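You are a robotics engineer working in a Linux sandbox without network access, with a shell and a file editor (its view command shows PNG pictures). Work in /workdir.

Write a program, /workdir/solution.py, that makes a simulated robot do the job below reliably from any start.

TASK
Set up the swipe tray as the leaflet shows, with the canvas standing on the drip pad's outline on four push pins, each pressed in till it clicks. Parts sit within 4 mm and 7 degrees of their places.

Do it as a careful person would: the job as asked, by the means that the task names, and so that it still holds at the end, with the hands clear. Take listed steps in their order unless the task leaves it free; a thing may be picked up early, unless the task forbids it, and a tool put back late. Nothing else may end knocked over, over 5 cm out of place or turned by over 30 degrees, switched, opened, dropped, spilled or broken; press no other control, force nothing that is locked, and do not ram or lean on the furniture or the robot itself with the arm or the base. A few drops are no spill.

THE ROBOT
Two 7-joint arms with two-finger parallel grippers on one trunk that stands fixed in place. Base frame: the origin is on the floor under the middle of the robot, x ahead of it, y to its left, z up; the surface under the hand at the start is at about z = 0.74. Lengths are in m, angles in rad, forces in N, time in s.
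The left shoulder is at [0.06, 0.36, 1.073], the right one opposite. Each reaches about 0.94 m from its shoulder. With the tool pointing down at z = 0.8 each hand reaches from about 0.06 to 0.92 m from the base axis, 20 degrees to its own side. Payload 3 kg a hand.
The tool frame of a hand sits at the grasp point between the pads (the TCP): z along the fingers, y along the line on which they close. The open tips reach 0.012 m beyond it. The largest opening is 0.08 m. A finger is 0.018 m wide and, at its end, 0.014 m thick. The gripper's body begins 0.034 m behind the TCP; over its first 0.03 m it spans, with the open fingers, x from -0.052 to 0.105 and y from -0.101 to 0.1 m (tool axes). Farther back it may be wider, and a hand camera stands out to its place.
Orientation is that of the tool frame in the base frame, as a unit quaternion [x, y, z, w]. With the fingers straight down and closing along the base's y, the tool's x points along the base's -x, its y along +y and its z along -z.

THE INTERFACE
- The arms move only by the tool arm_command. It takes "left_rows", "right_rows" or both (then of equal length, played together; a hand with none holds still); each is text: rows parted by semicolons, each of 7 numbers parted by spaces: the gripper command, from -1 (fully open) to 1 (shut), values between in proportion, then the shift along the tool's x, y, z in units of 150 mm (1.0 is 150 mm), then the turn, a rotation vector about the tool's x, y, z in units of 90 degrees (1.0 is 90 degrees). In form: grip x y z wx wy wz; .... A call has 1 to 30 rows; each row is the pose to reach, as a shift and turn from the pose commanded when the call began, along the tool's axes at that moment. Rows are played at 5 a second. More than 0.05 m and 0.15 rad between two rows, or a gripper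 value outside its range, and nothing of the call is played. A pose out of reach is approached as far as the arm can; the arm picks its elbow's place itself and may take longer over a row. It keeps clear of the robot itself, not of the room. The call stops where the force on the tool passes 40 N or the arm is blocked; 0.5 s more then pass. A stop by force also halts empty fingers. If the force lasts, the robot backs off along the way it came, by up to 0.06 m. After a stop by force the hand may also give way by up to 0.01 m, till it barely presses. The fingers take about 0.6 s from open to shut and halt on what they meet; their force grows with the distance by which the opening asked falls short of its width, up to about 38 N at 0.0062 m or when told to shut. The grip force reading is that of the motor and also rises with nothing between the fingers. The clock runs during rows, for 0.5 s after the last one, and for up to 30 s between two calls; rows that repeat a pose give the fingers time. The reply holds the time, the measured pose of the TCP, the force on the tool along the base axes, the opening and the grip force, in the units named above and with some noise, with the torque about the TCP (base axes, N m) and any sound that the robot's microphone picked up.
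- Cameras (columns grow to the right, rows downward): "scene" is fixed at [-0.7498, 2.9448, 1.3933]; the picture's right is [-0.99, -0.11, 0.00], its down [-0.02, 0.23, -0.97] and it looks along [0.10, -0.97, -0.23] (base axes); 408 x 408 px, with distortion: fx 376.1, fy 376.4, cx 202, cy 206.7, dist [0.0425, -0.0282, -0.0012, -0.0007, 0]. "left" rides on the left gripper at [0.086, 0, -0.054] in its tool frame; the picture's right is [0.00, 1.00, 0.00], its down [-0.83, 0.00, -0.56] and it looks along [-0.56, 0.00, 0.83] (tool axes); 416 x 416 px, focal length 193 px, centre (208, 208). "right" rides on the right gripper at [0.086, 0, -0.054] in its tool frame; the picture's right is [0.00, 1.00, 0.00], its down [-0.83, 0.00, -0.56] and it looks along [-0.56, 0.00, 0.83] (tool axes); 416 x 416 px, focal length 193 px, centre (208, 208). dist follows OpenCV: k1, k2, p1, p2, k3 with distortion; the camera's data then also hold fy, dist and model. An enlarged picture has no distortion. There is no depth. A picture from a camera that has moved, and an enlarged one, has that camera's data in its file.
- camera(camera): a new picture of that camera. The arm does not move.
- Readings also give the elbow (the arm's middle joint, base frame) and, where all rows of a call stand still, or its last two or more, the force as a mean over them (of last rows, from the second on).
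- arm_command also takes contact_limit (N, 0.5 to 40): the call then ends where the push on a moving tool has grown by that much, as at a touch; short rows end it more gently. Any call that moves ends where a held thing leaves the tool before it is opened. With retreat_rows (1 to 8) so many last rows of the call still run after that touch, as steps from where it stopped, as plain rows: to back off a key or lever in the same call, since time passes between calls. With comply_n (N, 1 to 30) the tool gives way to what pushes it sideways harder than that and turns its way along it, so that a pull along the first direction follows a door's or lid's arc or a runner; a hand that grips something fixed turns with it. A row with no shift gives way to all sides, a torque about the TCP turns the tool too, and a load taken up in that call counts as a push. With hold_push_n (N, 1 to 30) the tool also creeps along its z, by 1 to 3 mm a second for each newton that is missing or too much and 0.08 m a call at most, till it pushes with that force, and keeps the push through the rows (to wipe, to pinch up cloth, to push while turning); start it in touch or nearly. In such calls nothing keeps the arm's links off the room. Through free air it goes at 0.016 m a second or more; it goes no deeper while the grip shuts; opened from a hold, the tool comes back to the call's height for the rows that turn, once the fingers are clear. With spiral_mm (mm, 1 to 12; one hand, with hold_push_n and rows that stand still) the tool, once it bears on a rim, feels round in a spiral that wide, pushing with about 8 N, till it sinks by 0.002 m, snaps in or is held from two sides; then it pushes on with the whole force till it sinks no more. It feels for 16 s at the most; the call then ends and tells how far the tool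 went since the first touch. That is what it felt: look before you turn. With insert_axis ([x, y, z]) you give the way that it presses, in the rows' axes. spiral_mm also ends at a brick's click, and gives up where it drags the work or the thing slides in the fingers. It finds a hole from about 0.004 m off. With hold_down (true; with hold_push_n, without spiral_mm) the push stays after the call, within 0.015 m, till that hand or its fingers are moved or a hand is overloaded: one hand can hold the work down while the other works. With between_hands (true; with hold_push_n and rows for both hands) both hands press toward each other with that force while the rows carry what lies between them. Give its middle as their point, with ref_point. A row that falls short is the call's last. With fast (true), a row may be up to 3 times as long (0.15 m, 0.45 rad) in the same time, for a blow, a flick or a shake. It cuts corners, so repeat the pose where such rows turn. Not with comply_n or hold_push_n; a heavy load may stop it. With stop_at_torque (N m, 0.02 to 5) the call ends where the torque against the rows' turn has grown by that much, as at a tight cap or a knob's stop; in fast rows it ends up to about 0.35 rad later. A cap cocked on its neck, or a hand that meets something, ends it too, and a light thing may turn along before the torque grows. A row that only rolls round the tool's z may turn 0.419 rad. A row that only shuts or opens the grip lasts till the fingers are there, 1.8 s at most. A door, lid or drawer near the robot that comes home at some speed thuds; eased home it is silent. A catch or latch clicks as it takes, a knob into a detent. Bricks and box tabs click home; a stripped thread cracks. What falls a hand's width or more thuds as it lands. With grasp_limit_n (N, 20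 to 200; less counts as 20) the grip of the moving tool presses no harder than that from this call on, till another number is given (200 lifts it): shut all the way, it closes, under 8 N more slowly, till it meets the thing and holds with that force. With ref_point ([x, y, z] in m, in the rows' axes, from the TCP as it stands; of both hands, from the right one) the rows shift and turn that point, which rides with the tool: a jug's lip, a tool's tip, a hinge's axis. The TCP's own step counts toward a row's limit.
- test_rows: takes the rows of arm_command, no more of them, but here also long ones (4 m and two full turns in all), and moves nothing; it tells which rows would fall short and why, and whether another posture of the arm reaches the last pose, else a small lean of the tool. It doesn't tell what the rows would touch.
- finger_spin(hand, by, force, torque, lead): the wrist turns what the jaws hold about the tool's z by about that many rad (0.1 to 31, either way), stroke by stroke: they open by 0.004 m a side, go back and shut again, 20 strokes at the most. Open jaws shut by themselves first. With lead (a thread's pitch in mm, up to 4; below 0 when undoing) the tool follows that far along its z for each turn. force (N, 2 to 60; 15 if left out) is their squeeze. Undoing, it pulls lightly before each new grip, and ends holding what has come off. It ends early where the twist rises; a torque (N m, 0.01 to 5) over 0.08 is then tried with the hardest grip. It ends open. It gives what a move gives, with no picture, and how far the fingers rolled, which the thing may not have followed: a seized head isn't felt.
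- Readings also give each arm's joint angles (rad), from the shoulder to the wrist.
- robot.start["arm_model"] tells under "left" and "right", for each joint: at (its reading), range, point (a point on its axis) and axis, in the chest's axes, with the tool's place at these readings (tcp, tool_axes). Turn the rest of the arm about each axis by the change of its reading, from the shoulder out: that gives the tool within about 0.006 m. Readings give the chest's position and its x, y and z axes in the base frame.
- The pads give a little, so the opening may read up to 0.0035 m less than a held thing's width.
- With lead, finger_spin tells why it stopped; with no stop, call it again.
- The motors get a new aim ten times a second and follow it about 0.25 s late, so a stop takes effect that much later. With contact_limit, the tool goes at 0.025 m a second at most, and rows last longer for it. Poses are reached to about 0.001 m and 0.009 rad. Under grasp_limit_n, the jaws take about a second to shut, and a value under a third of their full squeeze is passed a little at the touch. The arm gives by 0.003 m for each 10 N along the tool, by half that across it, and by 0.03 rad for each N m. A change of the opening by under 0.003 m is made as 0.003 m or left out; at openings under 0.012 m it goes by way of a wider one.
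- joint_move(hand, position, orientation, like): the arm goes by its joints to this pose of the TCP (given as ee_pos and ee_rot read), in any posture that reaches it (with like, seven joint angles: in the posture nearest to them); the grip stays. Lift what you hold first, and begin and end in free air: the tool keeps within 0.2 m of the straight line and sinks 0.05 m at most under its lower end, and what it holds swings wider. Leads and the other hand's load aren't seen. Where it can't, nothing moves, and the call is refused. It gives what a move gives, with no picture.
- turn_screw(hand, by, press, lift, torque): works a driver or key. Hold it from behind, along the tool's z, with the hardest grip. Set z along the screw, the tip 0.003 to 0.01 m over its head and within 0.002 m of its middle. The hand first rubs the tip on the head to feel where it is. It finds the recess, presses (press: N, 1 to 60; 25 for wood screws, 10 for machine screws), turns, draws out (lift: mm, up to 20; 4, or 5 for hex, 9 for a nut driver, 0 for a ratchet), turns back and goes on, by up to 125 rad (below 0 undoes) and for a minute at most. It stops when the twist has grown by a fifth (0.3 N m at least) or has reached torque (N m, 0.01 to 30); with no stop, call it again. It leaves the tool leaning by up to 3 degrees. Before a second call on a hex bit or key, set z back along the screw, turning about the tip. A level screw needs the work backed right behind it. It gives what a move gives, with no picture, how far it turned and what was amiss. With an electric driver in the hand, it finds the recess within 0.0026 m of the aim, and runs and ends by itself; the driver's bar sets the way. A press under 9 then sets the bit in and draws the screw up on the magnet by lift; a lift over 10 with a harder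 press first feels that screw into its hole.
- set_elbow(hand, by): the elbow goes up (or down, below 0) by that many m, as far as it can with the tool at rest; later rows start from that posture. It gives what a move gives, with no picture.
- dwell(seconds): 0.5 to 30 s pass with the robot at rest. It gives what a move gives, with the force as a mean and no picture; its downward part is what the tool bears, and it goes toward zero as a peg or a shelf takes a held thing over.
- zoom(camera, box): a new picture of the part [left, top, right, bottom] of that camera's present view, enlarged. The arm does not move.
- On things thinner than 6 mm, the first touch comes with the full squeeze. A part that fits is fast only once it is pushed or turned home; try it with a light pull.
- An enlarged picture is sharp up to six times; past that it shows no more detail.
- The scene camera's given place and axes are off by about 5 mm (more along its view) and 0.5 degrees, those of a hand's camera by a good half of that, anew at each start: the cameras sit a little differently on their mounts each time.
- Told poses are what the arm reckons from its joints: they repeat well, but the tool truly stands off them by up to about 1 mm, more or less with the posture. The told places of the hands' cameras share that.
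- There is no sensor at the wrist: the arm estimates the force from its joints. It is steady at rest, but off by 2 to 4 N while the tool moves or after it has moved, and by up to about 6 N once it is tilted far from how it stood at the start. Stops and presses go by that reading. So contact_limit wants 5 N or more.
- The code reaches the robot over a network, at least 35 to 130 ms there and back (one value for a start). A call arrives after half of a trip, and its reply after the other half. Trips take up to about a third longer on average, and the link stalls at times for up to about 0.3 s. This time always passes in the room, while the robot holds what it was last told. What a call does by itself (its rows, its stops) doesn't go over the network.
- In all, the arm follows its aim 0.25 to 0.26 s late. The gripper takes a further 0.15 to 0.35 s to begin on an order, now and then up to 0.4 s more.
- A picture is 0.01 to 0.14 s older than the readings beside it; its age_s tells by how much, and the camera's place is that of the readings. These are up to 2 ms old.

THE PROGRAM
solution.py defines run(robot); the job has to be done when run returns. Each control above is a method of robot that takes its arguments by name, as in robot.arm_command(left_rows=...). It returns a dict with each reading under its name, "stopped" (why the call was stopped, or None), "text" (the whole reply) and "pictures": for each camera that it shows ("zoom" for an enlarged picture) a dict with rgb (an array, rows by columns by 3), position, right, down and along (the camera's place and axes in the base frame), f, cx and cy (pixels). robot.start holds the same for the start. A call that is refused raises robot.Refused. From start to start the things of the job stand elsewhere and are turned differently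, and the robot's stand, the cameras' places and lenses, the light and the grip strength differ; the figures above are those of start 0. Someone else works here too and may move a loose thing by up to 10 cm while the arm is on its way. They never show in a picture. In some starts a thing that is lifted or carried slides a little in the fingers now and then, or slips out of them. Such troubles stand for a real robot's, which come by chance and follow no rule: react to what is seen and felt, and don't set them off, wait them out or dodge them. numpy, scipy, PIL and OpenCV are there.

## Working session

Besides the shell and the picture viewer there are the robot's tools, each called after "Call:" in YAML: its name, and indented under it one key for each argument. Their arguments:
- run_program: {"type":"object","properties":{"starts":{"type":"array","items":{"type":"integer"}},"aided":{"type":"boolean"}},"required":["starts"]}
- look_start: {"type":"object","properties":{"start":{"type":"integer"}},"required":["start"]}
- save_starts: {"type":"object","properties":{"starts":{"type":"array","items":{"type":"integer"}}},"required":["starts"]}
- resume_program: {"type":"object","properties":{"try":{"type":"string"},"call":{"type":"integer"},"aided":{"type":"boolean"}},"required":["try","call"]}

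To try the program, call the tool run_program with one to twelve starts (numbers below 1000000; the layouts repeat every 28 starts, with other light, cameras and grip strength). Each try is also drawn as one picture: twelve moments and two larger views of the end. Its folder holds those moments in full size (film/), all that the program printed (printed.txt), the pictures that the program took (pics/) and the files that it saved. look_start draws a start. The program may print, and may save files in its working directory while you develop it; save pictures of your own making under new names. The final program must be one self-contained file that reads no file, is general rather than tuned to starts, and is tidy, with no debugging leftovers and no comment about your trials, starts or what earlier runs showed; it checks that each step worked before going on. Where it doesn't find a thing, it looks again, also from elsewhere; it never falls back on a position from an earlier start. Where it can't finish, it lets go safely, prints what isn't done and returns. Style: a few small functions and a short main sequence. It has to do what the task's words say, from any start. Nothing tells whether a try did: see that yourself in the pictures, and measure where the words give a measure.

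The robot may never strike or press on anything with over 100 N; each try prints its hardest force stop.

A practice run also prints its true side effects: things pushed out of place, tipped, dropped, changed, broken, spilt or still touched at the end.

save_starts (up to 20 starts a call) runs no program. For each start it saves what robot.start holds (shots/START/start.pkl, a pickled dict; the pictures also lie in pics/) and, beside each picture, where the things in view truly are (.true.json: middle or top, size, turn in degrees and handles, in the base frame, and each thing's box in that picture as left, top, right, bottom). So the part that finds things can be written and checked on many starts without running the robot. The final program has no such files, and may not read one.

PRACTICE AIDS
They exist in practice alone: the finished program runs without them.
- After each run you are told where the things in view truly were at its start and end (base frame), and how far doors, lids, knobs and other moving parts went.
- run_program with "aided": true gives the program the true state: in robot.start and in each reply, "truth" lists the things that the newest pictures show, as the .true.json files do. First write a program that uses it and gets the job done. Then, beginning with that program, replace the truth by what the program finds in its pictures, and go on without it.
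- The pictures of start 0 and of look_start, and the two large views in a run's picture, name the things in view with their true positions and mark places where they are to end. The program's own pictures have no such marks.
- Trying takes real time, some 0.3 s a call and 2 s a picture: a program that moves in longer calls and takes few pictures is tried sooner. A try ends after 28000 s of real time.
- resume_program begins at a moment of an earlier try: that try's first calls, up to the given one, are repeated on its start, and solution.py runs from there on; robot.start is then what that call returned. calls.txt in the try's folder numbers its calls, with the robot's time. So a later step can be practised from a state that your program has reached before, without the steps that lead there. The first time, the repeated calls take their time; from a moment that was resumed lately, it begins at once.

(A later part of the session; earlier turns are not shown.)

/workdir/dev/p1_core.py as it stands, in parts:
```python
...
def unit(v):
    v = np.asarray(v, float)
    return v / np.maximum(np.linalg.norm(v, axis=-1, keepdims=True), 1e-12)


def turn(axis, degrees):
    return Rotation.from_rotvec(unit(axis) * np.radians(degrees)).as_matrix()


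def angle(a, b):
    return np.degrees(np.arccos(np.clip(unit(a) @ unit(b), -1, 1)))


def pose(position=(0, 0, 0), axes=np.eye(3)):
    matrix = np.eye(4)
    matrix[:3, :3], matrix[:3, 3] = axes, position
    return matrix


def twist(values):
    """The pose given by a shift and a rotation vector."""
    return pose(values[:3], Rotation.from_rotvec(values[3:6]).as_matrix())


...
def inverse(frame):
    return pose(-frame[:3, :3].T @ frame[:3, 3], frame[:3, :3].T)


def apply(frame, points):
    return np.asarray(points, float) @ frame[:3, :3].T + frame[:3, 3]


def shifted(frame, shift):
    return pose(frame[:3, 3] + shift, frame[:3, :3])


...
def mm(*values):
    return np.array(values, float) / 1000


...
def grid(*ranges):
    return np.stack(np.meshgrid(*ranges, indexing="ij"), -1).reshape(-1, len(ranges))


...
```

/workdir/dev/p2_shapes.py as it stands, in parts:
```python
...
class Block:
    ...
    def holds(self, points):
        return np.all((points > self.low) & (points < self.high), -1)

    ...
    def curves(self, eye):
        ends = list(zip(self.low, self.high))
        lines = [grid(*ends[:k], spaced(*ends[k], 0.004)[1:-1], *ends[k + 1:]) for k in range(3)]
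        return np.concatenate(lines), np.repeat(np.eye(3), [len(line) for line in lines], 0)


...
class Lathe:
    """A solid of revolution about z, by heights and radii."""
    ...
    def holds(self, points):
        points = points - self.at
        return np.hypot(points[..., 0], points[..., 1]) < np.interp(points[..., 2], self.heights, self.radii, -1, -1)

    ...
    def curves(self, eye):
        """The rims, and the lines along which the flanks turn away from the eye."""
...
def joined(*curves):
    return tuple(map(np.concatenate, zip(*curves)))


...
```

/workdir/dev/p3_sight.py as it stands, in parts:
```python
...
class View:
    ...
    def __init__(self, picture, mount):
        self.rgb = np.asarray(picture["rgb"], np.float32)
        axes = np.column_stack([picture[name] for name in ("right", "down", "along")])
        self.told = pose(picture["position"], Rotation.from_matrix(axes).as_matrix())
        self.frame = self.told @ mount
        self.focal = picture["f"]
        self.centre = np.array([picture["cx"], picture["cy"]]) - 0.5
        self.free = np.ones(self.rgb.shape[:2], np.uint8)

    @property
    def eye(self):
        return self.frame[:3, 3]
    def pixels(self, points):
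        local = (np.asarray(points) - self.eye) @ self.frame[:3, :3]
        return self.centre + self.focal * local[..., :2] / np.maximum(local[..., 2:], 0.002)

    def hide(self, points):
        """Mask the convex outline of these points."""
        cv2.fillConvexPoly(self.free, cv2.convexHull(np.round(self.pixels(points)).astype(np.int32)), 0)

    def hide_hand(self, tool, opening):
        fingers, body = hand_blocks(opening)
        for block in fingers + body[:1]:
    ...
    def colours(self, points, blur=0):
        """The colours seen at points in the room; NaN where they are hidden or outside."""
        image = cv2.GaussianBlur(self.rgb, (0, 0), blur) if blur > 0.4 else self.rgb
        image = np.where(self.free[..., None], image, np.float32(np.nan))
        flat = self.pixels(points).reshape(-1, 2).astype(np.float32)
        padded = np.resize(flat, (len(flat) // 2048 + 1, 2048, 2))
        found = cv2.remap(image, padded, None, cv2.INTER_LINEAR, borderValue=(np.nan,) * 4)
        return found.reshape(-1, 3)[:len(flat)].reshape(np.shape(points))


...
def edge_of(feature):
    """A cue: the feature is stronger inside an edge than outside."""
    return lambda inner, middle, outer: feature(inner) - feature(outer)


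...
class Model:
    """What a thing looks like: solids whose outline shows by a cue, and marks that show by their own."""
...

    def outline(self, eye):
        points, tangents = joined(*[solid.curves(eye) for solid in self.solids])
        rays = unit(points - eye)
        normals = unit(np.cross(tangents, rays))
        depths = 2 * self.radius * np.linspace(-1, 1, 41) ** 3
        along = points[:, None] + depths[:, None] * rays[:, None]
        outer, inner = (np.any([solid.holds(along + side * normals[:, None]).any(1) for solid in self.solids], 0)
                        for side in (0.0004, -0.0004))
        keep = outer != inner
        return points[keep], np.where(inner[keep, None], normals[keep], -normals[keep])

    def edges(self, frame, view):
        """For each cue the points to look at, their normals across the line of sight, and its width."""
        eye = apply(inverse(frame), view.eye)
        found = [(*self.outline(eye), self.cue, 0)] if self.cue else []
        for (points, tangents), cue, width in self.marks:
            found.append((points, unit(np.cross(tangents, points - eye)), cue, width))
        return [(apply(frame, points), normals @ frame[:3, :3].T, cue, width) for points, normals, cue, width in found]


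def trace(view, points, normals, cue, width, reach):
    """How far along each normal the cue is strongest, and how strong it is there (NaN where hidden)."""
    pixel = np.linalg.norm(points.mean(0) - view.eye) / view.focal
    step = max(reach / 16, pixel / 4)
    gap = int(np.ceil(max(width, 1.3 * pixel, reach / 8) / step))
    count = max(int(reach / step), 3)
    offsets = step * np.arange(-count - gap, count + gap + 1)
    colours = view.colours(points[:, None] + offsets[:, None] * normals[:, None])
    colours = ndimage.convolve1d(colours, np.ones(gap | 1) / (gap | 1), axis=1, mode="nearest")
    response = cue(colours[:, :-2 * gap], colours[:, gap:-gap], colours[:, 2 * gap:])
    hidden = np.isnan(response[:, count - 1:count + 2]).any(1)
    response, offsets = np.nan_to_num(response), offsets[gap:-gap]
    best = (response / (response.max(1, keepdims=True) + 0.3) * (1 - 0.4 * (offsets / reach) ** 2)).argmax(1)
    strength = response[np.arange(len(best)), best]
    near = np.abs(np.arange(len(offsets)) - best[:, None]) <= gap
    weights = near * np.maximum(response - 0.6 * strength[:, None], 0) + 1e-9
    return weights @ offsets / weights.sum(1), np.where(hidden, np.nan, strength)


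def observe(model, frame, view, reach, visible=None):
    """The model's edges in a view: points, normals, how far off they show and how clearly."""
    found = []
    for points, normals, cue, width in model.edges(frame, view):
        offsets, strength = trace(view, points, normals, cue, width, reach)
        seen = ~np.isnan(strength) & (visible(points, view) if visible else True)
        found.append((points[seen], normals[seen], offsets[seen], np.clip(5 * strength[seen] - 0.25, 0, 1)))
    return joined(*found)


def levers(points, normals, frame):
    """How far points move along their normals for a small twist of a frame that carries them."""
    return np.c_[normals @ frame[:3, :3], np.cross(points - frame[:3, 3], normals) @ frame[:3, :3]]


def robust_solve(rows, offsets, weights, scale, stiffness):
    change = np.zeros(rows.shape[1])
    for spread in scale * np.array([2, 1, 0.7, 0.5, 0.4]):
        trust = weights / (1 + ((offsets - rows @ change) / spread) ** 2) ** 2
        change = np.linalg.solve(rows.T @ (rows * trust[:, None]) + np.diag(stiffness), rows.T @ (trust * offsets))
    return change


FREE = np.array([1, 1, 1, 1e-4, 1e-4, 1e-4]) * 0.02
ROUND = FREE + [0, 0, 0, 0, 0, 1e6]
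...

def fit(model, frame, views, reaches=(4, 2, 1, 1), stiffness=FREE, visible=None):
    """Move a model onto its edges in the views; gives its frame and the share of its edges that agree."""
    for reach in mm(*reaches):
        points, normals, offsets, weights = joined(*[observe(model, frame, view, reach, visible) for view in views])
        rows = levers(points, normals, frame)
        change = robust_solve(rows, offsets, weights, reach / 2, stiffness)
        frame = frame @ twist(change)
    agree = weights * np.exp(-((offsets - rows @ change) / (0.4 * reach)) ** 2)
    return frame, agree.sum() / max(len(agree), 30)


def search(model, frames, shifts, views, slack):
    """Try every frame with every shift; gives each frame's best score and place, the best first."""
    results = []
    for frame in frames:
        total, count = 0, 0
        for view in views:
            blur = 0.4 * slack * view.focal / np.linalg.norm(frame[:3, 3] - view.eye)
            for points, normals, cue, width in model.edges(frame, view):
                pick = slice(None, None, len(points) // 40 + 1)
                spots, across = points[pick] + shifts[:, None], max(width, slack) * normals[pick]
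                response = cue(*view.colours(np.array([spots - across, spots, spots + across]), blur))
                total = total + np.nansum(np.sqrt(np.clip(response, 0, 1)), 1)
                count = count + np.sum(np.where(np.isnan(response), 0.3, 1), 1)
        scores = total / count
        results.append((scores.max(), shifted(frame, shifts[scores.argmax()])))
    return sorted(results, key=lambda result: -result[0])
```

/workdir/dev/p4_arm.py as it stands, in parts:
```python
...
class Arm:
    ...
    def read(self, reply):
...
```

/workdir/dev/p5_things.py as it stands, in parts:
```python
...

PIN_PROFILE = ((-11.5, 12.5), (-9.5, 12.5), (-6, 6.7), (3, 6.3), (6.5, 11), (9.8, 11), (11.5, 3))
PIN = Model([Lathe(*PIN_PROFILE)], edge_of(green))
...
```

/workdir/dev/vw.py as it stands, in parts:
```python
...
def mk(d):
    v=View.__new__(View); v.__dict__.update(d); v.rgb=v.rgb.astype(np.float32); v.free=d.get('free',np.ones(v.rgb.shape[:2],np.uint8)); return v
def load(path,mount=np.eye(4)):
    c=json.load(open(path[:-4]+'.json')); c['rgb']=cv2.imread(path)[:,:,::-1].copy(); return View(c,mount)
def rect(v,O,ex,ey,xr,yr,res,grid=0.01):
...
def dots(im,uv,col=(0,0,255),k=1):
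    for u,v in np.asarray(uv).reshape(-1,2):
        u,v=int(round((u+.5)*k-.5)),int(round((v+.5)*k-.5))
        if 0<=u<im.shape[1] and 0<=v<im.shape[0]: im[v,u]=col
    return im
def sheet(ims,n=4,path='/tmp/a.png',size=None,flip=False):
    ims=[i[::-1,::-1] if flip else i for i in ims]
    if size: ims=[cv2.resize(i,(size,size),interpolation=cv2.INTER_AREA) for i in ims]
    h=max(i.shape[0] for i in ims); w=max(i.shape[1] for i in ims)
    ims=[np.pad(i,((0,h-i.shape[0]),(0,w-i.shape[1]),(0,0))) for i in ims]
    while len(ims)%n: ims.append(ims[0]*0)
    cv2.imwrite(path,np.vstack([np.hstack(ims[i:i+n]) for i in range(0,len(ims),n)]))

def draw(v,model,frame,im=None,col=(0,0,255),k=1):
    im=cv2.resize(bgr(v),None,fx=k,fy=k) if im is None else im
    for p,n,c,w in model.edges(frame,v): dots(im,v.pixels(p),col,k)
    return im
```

View /tmp/a.png

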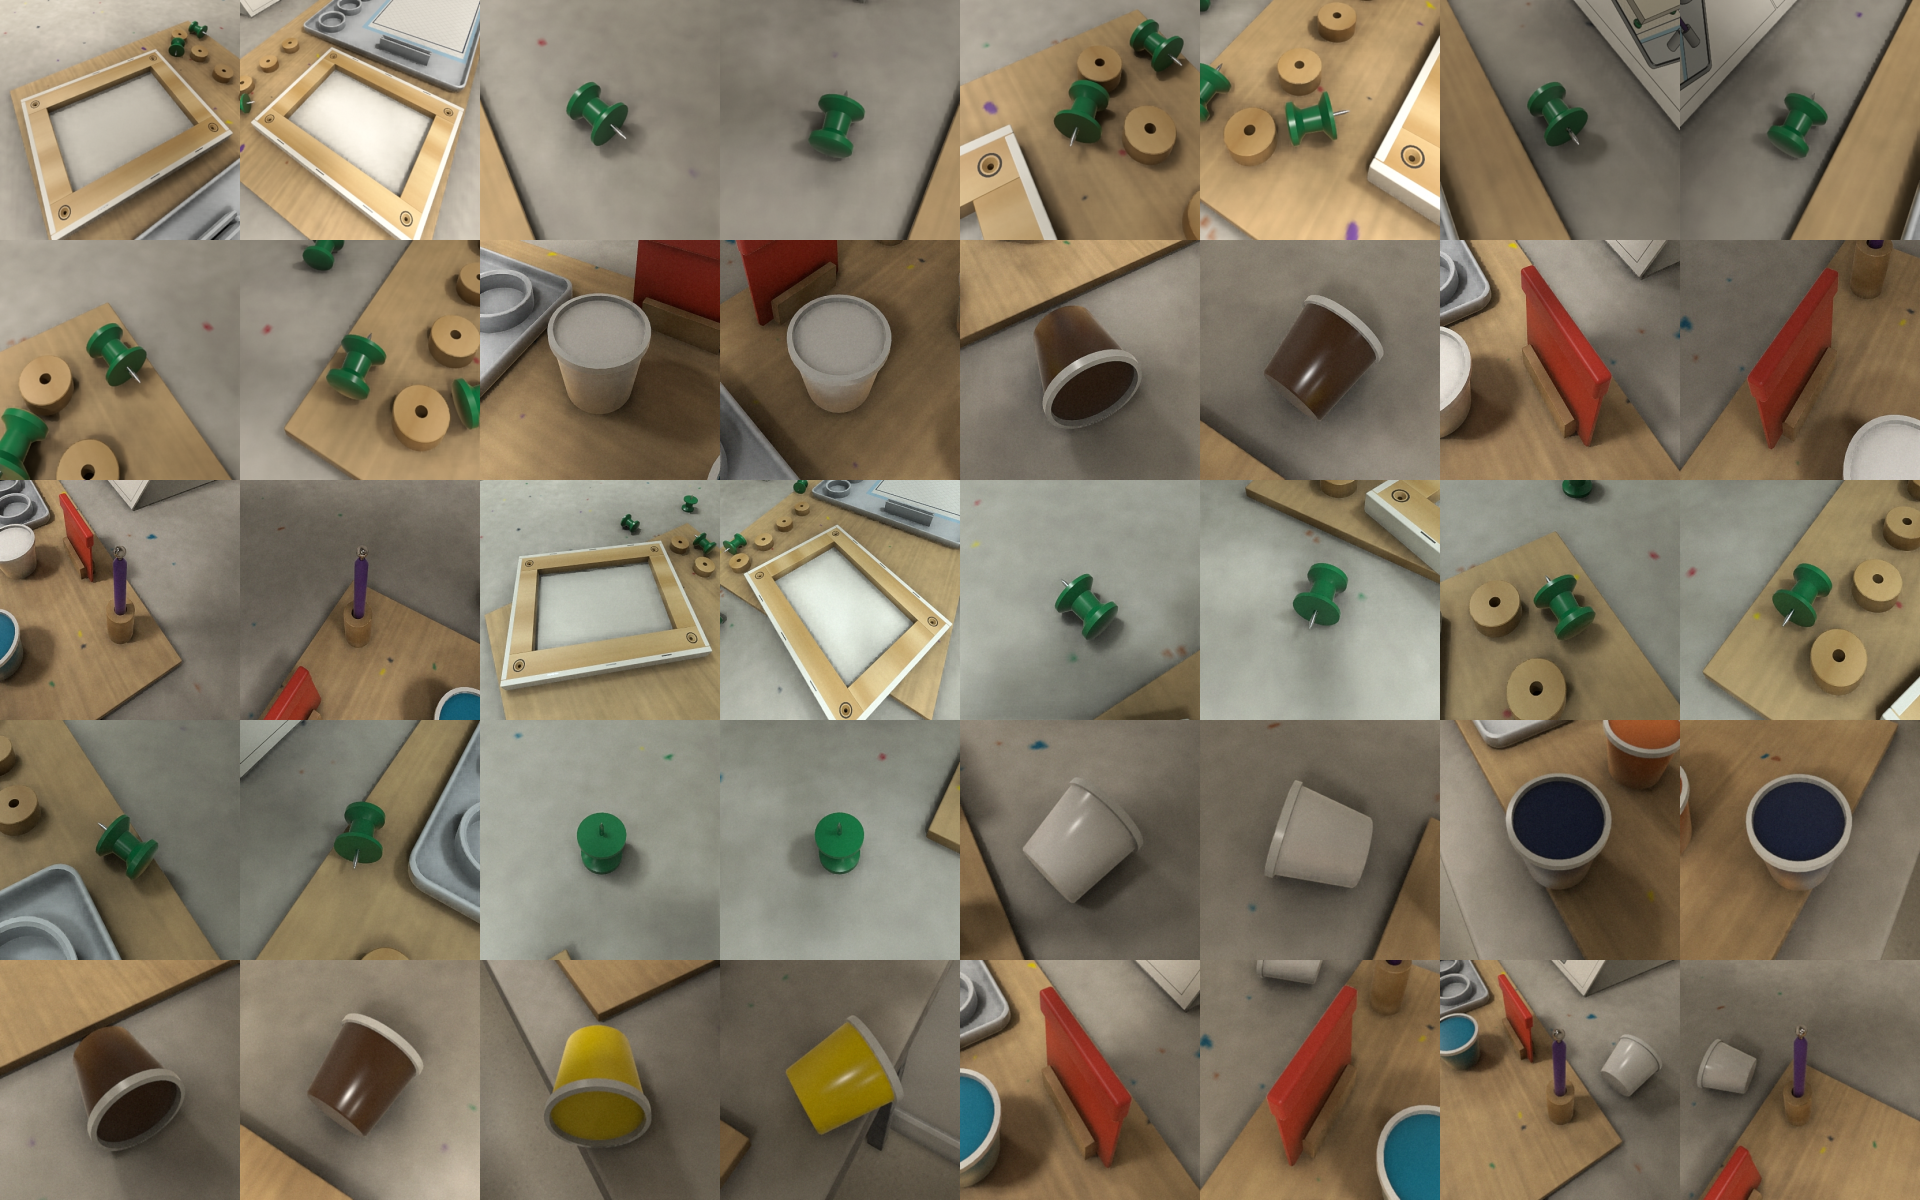

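```bash
cd /workdir; python3 - <<'E'
p='dev/p3_sight.py'; s=open(p).read()
s=s.replace('''        self.free = np.ones(self.rgb.shape[:2], np.uint8)

    @property''','''        self.free = np.ones(self.rgb.shape[:2], np.uint8)
        self.blurred = {}

    @property''')
s=s.replace('''.astype(np.int32)), 0)

''','''.astype(np.int32)), 0)
        self.blurred = {}

''')
s=s.replace('''        image = cv2.GaussianBlur(self.rgb, (0, 0), blur) if blur > 0.4 else self.rgb
        image = np.where(self.free[..., None], image, np.float32(np.nan))
''','''        blur = round(2 * blur) / 2
        if blur not in self.blurred:
            image = cv2.GaussianBlur(self.rgb, (0, 0), blur) if blur else self.rgb
            self.blurred[blur] = np.where(self.free[..., None], image, np.float32(np.nan))
''').replace("cv2.remap(image, padded","cv2.remap(self.blurred[blur], padded")
open(p,'w').write(s)
p='dev/vw.py'; s=open(p).read()
s=s.replace("v.rgb=v.rgb.astype(np.float32);","v.rgb=v.rgb.astype(np.float32); v.blurred={};")
open(p,'w').write(s)
E
cat > /tmp/e.py <<'E'
from dev.vw import *
def attitudes(tilts,step):
    return [turn(Z,h)@turn(Y,t) for t in tilts for h in (np.arange(0,360,step) if 0<t<180 else [0])]
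ims=[];res=[]
for n in (2,7):
    o=pickle.load(open(f'runs/012_start{n}/o.pkl','rb'))
    for t,vs in o['left']['close']:
        if 'pin' not in t['name']: continue
        vs=[mk(d) for d in vs]; c=np.array(t['centre'])
        t0=time.time()
        r=search(PIN,[pose(c,a) for a in attitudes((0,40,94,180),20)],grid(*[mm(-6,-3,0,3,6)]*2,mm(-4,0,4)),vs,0.003)
        fs=[fit(PIN,f,vs,(4,3,2,1,1),ROUND) for s,f in r[:6]]
        f,a=max(fs,key=lambda x:x[1])
        print(t['centre'],t['tilt'],t['yaw'],'->',apply(f,mm(0,0,-5)),'tilt %.1f'%angle(f[:3,2],Z),'%.2f'%a,[round(x[1],2) for x in fs],'%.1fs'%(time.time()-t0))
        res.append((f,vs))
        for v in vs:
            out=unit(np.cross(f[:3,2],v.eye-f[:3,3]))
            if abs(angle(f[:3,2],v.eye-f[:3,3])-90)<22:
                im=rect(v,f[:3,3],f[:3,2],out,(-0.024,0.016),(-0.016,0.016),0.00008,0.002); ims.append(im)
pickle.dump([(f,[vars(v) for v in vs]) for f,vs in res],open('/tmp/pins.pkl','wb'))
sheet(ims[:6],3)
E
python3 - < /tmp/e.py
```

```text
[0.701, 0.261, 0.752] 94 10.0 -> [0.7019 0.261  0.753 ] tilt 98.9 0.44 [np.float64(0.44), np.float64(0.39), np.float64(0.37), np.float64(0.35), np.float64(0.39), np.float64(0.33)] 0.3s
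[0.568, 0.316, 0.761] 94 -35.0 -> [0.569  0.3159 0.7616] tilt 92.0 0.48 [np.float64(0.41), np.float64(0.48), np.float64(0.4), np.float64(0.25), np.float64(0.33), np.float64(0.47)] 0.3s
[0.673, 0.021, 0.752] 94 1.0 -> [0.6729 0.0201 0.7537] tilt 101.1 0.48 [np.float64(0.39), np.float64(0.48), np.float64(0.48), np.float64(0.39), np.float64(0.37), np.float64(0.38)] 0.3s
[0.633, 0.331, 0.761] 94 173.0 -> [0.6337 0.331  0.7621] tilt 102.1 0.44 [np.float64(0.44), np.float64(0.39), np.float64(0.36), np.float64(0.31), np.float64(0.38), np.float64(0.38)] 0.3s
[0.661, 0.474, 0.752] 94 16.0 -> [0.6603 0.4733 0.7535] tilt 98.7 0.52 [np.float64(0.52), np.float64(0.39), np.float64(0.36), np.float64(0.51), np.float64(0.44), np.float64(0.37)] 0.3s
[0.725, 0.375, 0.761] 94 -12.0 -> [0.7249 0.3681 0.7607] tilt 54.2 0.41 [np.float64(0.41), np.float64(0.37), np.float64(0.4), np.float64(0.41), np.float64(0.36), np.float64(0.36)] 0.3s
[0.736, 0.2, 0.761] 94 -147.0 -> [0.7359 0.199  0.762 ] tilt 98.0 0.49 [np.float64(0.47), np.float64(0.49), np.float64(0.39), np.float64(0.38), np.float64(0.38), np.float64(0.35)] 0.3s
[0.787, 0.459, 0.756] 180 32.0 -> [0.7868 0.4583 0.7564] tilt 179.6 0.78 [np.float64(0.78), np.float64(0.43), np.float64(0.28), np.float64(0.32), np.float64(0.33), np.float64(0.3)] 0.3s
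```

View /tmp/a.png

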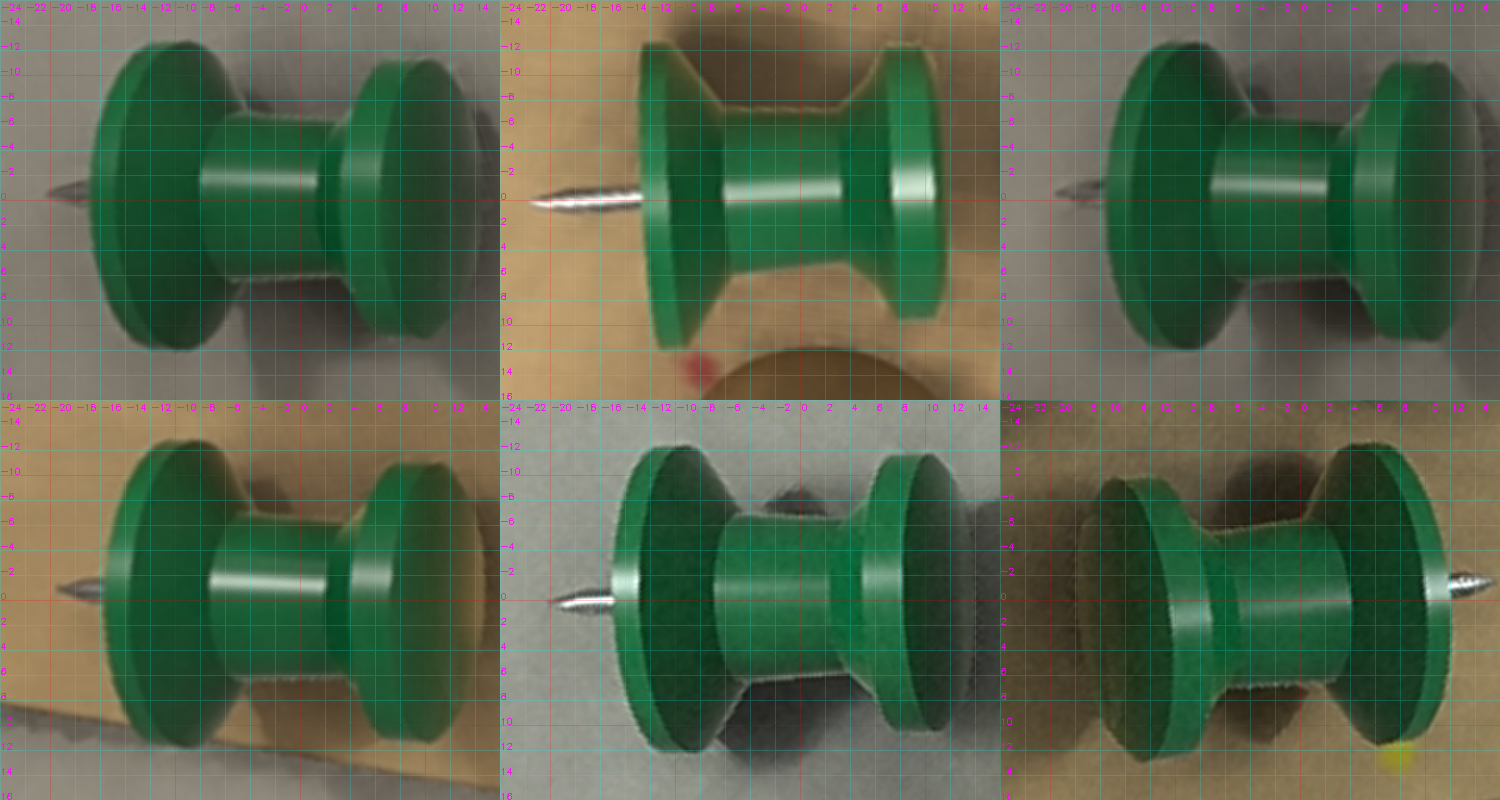

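```bash
cd /workdir; python3 - <<'E'
p='dev/p3_sight.py'; s=open(p).read()
a=s.index("    def outline(self, eye):"); b=s.index("def trace(")
s=s[:a]+'''    def outline(self, eye):
        """The points of the silhouette with their outward normals, and those of the creases within it."""
        points, tangents = joined(*[solid.curves(eye) for solid in self.solids])
        rays = unit(points - eye)
        normals = unit(np.cross(tangents, rays))
        depths = 2 * self.radius * np.linspace(-1, 1, 41) ** 3
        along = points[:, None] + depths[:, None] * rays[:, None]
        outer, inner = (np.any([solid.holds(along + side * normals[:, None]) for solid in self.solids], 0)
                        for side in (0.0003, -0.0003))
        border = outer.any(1) != inner.any(1)
        crease = ~border & ~(outer & inner)[:, depths < -0.0005].any(1)
        normals = np.where(inner.any(1)[:, None], normals, -normals)
        return (points[border], normals[border]), (points[crease], normals[crease])

    def edges(self, frame, view, fine=False):
        """For each cue the points to look at, their normals across the line of sight, and its width."""
        eye = apply(inverse(frame), view.eye)
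        found = []
        if self.cue:
            border, creases = self.outline(eye)
            found = [(*border, self.cue, 0)] + [(*creases, any_edge, 0)] * fine
        for (points, tangents), cue, width in self.marks:
            found.append((points, unit(np.cross(tangents, points - eye)), cue, width))
        return [(apply(frame, points), normals @ frame[:3, :3].T, cue, width)
                for points, normals, cue, width in found if len(points)]


'''+s[b:]
a=s.index("def observe("); b=s.index("def levers(")
s=s[:a]+'''def observe(model, frame, view, reach):
    """The model's edges in a view: points, normals, how far off they show and how clearly."""
    found = []
    for points, normals, cue, width in model.edges(frame, view, fine=reach < 0.0012):
        offsets, strength = trace(view, points, normals, cue, width, reach)
        seen = ~np.isnan(strength)
        found.append((points[seen], normals[seen], offsets[seen], np.clip(5 * strength[seen] - 0.25, 0, 1)))
    return joined(*found)


'''+s[b:]
a=s.index("def fit("); b=s.index("def search(")
s=s[:a]+'''def fit(model, frame, views, reaches=(4, 3, 2, 1.5, 1, 0.7), stiffness=FREE):
    """Move a model onto its edges in the views; gives its frame and the share of its edges that agree.

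    Each view may slip a little against the others, as the arm's told poses do."""
    slips = np.zeros((len(views), 3))
    for reach in mm(*reaches):
        found = []
        for own, slip, view in zip(np.eye(len(views)), slips, views):
            points, normals, offsets, weights = observe(model, shifted(frame, slip), view, reach)
            found.append((np.c_[levers(points, normals, frame), np.kron(own, normals)], offsets, weights))
        rows, offsets, weights = joined(*found)
        change = robust_solve(rows, offsets, weights, reach / 2, np.r_[stiffness, np.full(slips.size, 10)])
        frame, slips = frame @ twist(change[:6]), slips + change[6:].reshape(-1, 3)
    agree = weights * np.exp(-((offsets - rows @ change) / (0.4 * reach)) ** 2)
    return frame, agree.sum() / max(len(agree), 30)


'''+s[b:]
open(p,'w').write(s)
p='dev/vw.py'; s=open(p).read()
s=s.replace("for p,n,c,w in model.edges(frame,v): dots(im,v.pixels(p),col,k)","for i,(p,n,c,w) in enumerate(model.edges(frame,v,True)): dots(im,v.pixels(p),col if i==0 else (255,0,255),k)")
open(p,'w').write(s)
p='dev/p5_things.py'; s=open(p).read()
s=s.replace("((-11.5, 12.5), (-9.5, 12.5), (-6, 6.7), (3, 6.3), (6.5, 11), (9.8, 11), (11.5, 3))","((-11.5, 12.4), (-9.6, 12.4), (-6.2, 6.6), (3, 6), (6.6, 11), (9.7, 11), (11.5, 4))")
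open(p,'w').write(s)
E
cat > /tmp/e.py <<'E'
from dev.vw import *
def attitudes(tilts,step):
    return [turn(Z,h)@turn(Y,t) for t in tilts for h in (np.arange(0,360,step) if 0<t<180 else [0])]
res=[]
for n in (2,7):
    o=pickle.load(open(f'runs/012_start{n}/o.pkl','rb'))
    for t,vs in o['left']['close']:
        if 'pin' not in t['name']: continue
        vs=[mk(d) for d in vs]; c=np.array(t['centre'])
        t0=time.time()
        r=search(PIN,[pose(c,a) for a in attitudes((0,40,94,180),20)],grid(*[mm(-6,-3,0,3,6)]*2,mm(-4,0,4)),vs,0.003)
        fs=[fit(PIN,f,vs,stiffness=ROUND) for s,f in r[:8]]
        f,a=max(fs,key=lambda x:x[1])
        print(t['centre'],t['tilt'],t['yaw'],'->',apply(f,mm(0,0,-5)),'tilt %.1f'%angle(f[:3,2],Z),'%.2f'%a,np.round([x[1] for x in fs],2),'%.1fs'%(time.time()-t0))
        res.append([f,vs])
def model(p): return Model([Lathe((-11.5,p[0]),(p[1],p[0]),(p[2],p[3]),(p[4],p[5]),(p[6],p[7]),(p[8],p[7]),(p[9],p[10]))],edge_of(green))
def score(p,keep=False):
    m=model(p); s=0
    for r in res:
        f,a=fit(m,r[0],r[1],(1,0.7,0.7),ROUND); s+=a
        if keep: r[0]=f
    return s/len(res)
p=np.array([12.4,-9.6,-6.2,6.6,3,6,6.6,11,9.7,11.5,4.]); best=score(p)
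for step in (0.3,0.3,0.15,0.15):
    for k in range(9):
        for d in (step,-step):
            q=p.copy(); q[k]+=d; s=score(q)
            if s>best+0.001: p,best=q,s; break
    best=score(p,True); print(p,best)
m=model(p)
print([round(angle(r[0][:3,2],Z),1) for r in res])
sheet([draw(v,m,r[0],k=2)[266:566,266:566] for r in res for v in r[1]],6)
E
python3 - < /tmp/e.py
```

```text
Traceback (most recent call last):
  File "<stdin>", line 12, in <module>
  File "/workdir/dev/p3_sight.py", line 180, in fit
    points, normals, offsets, weights = observe(model, shifted(frame, slip), view, reach)
                                        ~~~~~~~^^^^^^^^^^^^^^^^^^^^^^^^^^^^^^^^^^^^^^^^^^
  File "/workdir/dev/p3_sight.py", line 146, in observe
    for points, normals, cue, width in model.edges(frame, view, fine=reach < 0.0012):
                                       ~~~~~~~~~~~^^^^^^^^^^^^^^^^^^^^^^^^^^^^^^^^^^
  File "/workdir/dev/p3_sight.py", line 117, in edges
    found = [(*border, self.cue, 0)] + [(*creases, any_edge, 0)] * fine
                                       ~~~~~~~~~~~~~~~~~~~~~~~~~~^~~~~~
TypeError: can't multiply sequence by non-int of type 'numpy.bool'
```

View /tmp/a.png

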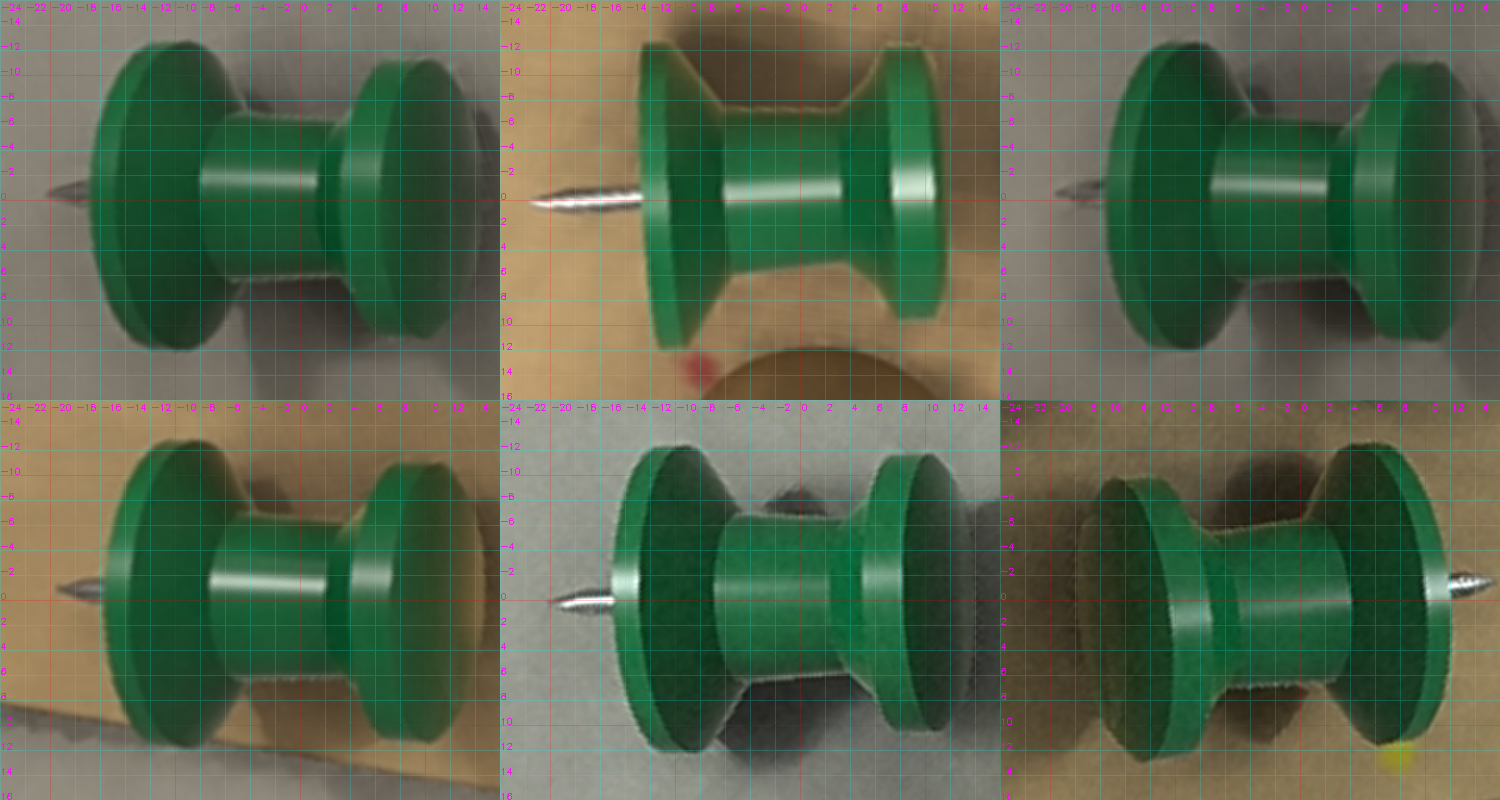

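```bash
cd /workdir; sed -i 's/found = \[(\*border, self.cue, 0)\] + \[(\*creases, any_edge, 0)\] \* fine/found = [(*border, self.cue, 0)] + ([(*creases, any_edge, 0)] if fine else [])/' dev/p3_sight.py; python3 - < /tmp/e.py
```

```text
[0.701, 0.261, 0.752] 94 10.0 -> [0.7018 0.2611 0.7524] tilt 97.4 0.50 [0.49 0.34 0.28 0.24 0.25 0.34 0.5  0.28] 0.4s
[0.568, 0.316, 0.761] 94 -35.0 -> [0.5694 0.3159 0.7608] tilt 92.1 0.42 [0.27 0.42 0.28 0.26 0.22 0.22 0.42 0.22] 0.4s
[0.673, 0.021, 0.752] 94 1.0 -> [0.6729 0.0204 0.7526] tilt 99.1 0.49 [0.38 0.49 0.46 0.27 0.25 0.37 0.25 0.27] 0.4s
[0.633, 0.331, 0.761] 94 173.0 -> [0.6337 0.3313 0.761 ] tilt 99.3 0.41 [0.41 0.34 0.29 0.3  0.27 0.35 0.28 0.25] 0.4s
[0.661, 0.474, 0.752] 94 16.0 -> [0.6606 0.4731 0.7528] tilt 98.4 0.49 [0.49 0.37 0.27 0.29 0.32 0.37 0.49 0.37] 0.4s
[0.725, 0.375, 0.761] 94 -12.0 -> [0.7248 0.3744 0.7622] tilt 99.4 0.43 [0.42 0.35 0.43 0.34 0.29 0.29 0.3  0.35] 0.4s
[0.736, 0.2, 0.761] 94 -147.0 -> [0.7362 0.1987 0.7614] tilt 97.6 0.48 [0.47 0.48 0.35 0.36 0.29 0.3  0.34 0.31] 0.4s
[0.787, 0.459, 0.756] 180 32.0 -> [0.7867 0.4584 0.7571] tilt 179.7 0.69 [0.69 0.36 0.26 0.27 0.33 0.26 0.23 0.32] 0.4s
[12.7 -9.9 -5.9  6.3  3.   6.   6.6 11.   9.7 11.5  4. ] 0.5083995252541444
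[12.4 -9.9 -5.9  6.3  3.   5.7  6.6 11.   9.7 11.5  4. ] 0.521535441160678
[12.55 -9.75 -5.9   6.3   3.    5.7   6.6  11.    9.7  11.5   4.  ] 0.5252304917187158
[12.55 -9.75 -5.9   6.3   3.    5.7   6.6  11.    9.7  11.5   4.  ] 0.5250253099501375
[np.float64(96.9), np.float64(94.2), np.float64(98.7), np.float64(98.0), np.float64(97.9), np.float64(97.3), np.float64(97.1), np.float64(179.6)]
```

View /tmp/a.png

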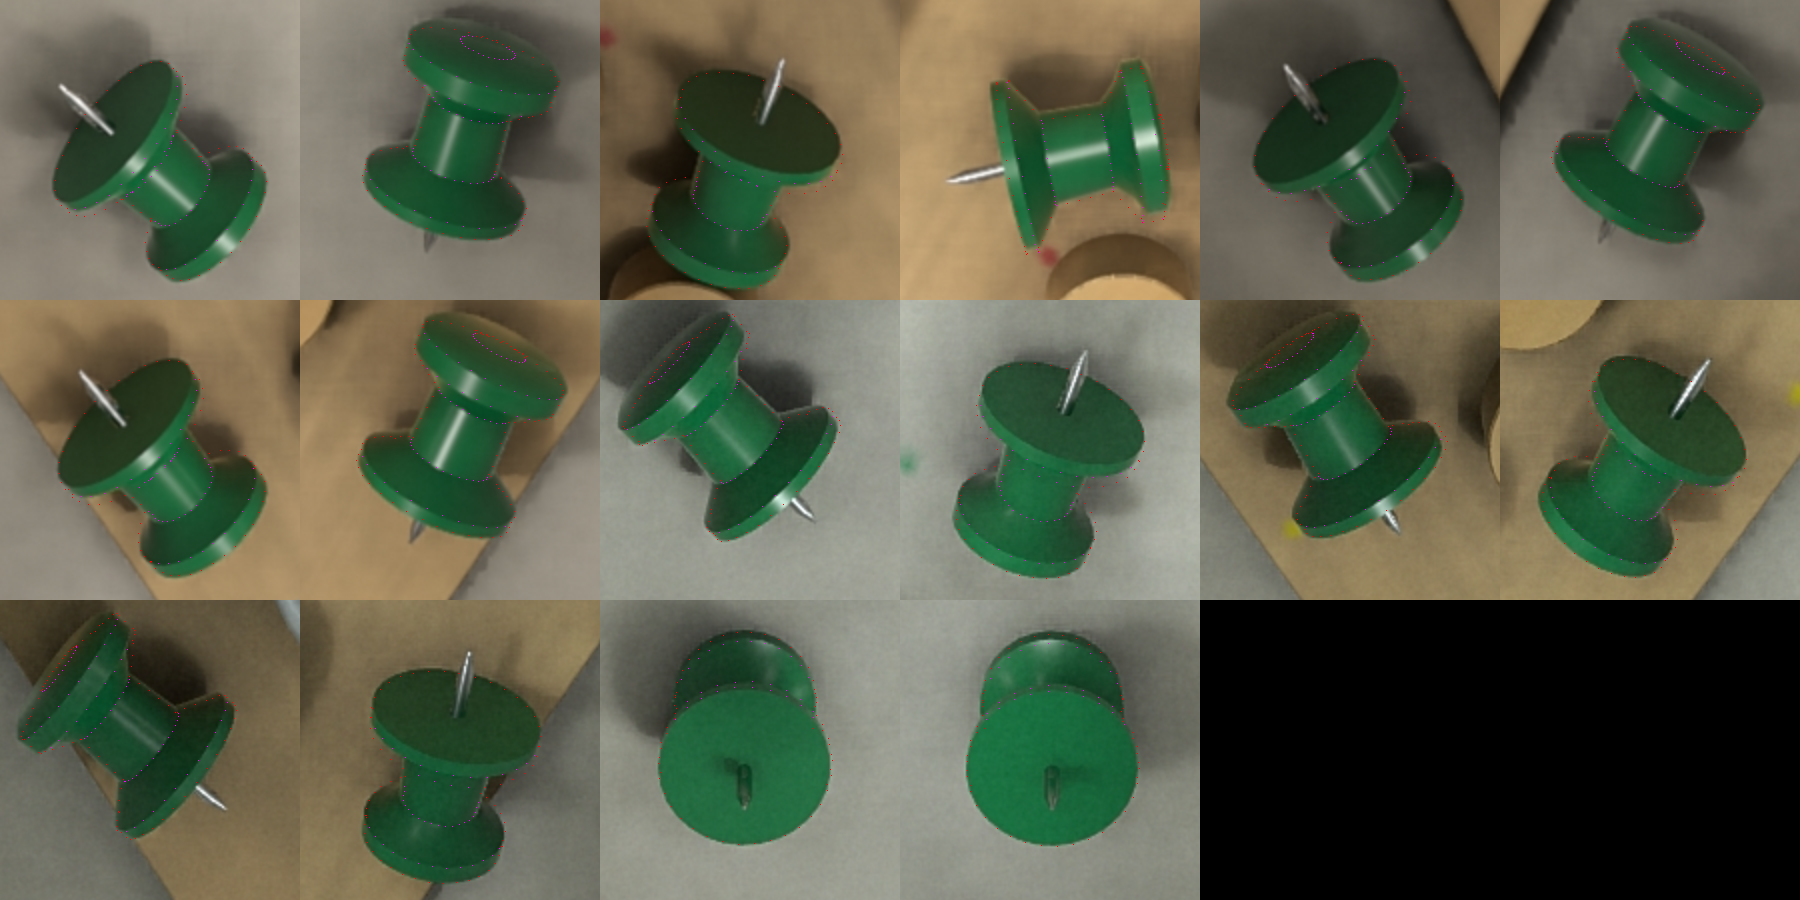

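```bash
cd /workdir; cat > /tmp/e.py <<'E'
from dev.vw import *
import dev.vw as W
def attitudes(tilts,step):
    return [turn(Z,h)@turn(Y,t) for t in tilts for h in (np.arange(0,360,step) if 0<t<180 else [0])]
res=[]
for n in (2,7):
    o=pickle.load(open(f'runs/012_start{n}/o.pkl','rb'))
    for t,vs in o['left']['close']:
        if 'pin' not in t['name']: continue
        vs=[mk(d) for d in vs]; c=np.array(t['centre'])
        r=search(PIN,[pose(c,a) for a in attitudes((0,40,94,180),20)],grid(*[mm(-6,-3,0,3,6)]*2,mm(-4,0,4)),vs,0.003)
        fs=[fit(PIN,f,vs,stiffness=ROUND) for s,f in r[:8]]
        f,a=max(fs,key=lambda x:x[1]); res.append([f,vs])
def model(p,cue): return Model([Lathe((-11.5,p[0]),(p[1],p[0]),(p[2],p[3]),(p[4],p[5]),(p[6],p[7]),(p[8],p[7]),(p[9],p[10]))],cue)
p=np.array([12.5,-9.7,-6,6.4,3,5.8,6.6,11,9.7,11.5,0.2])
def score(p,keep=False,cue=any_edge):
    m=model(p,cue); s=0
    for r in res:
        f,a=fit(m,r[0],r[1],(1,0.7,0.7,0.5),ROUND); s+=a
        if keep: r[0]=f
    return s/len(res)
for cue in (edge_of(green),any_edge):
    for i in range(3): s=score(p,True,cue)
    print(s,np.round([angle(r[0][:3,2],Z) for r in res],1))
best=score(p)
for step in (0.4,0.2,0.2,0.1):
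    for k in range(9):
        for d in (step,-step):
            q=p.copy(); q[k]+=d; s=score(q)
            if s>best+0.001: p,best=q,s; break
    score(p,True);best=score(p); print(p,best,np.round([angle(r[0][:3,2],Z) for r in res],1))
m=model(p,any_edge)
ims=[]
for r in res[:3]:
    for v in r[1]:
        f,a=fit(m,r[0],[v],(1,0.7,0.5),FREE+[0,0,0,1e6,1e6,1e6]); print(a,(f[:3,3]-r[0][:3,3])*1000)
        c=v.pixels(f[:3,3]).astype(int)*4
        im=cv2.resize(bgr(v),None,fx=4,fy=4,interpolation=cv2.INTER_CUBIC)
        for i,(pp,n,cu,w) in enumerate(m.edges(f,v,True)):
            for u in (v.pixels(pp)+.5)*4-.5: cv2.circle(im,tuple(np.round(u).astype(int).tolist()),1,(0,0,255) if i==0 else (255,0,255),-1)
        ims.append(im[c[1]-260:c[1]+260,c[0]-260:c[0]+260])
sheet(ims,3)
E
python3 - < /tmp/e.py
```

```text
0.5096177551879537 [ 97.4  94.   98.4  96.8  98.4  97.3  97.4 179.6]
0.5506294525356714 [ 96.   91.5  97.   95.7  94.9  95.9  95.3 179.5]
[12.5 -9.7 -6.   6.   3.   5.8  7.  11.  10.1 11.5  0.2] 0.6126774372860474 [ 95.1  92.3  94.9  95.   93.9  93.4  94.1 179.5]
[12.3 -9.7 -6.   6.   3.2  5.8  7.2 11.  10.3 11.5  0.2] 0.6504156630794462 [ 94.4  93.   94.4  94.2  93.7  93.8  93.6 179.8]
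[12.3 -9.7 -6.   6.   3.4  6.   7.4 11.  10.3 11.5  0.2] 0.6708265487753701 [ 94.2  94.2  94.4  94.3  94.   93.8  93.5 179.7]
[12.3 -9.7 -6.   6.   3.5  6.   7.4 11.1 10.3 11.5  0.2] 0.6752122602088547 [ 94.1  94.   94.3  94.3  94.   93.9  93.6 179.9]
0.7038106516877634 [ 0.116  -0.0723  0.1326]
0.7418224463335109 [-0.1745  0.0691  0.068 ]
0.6745522161778547 [-0.1161 -0.4598  0.8541]
0.4497446141819085 [ 0.4243 -0.8706 -1.9681]
0.7424252871051915 [-0.0593 -0.1671  0.2842]
0.7572569905666056 [-0.0272  0.0438  0.0164]
```

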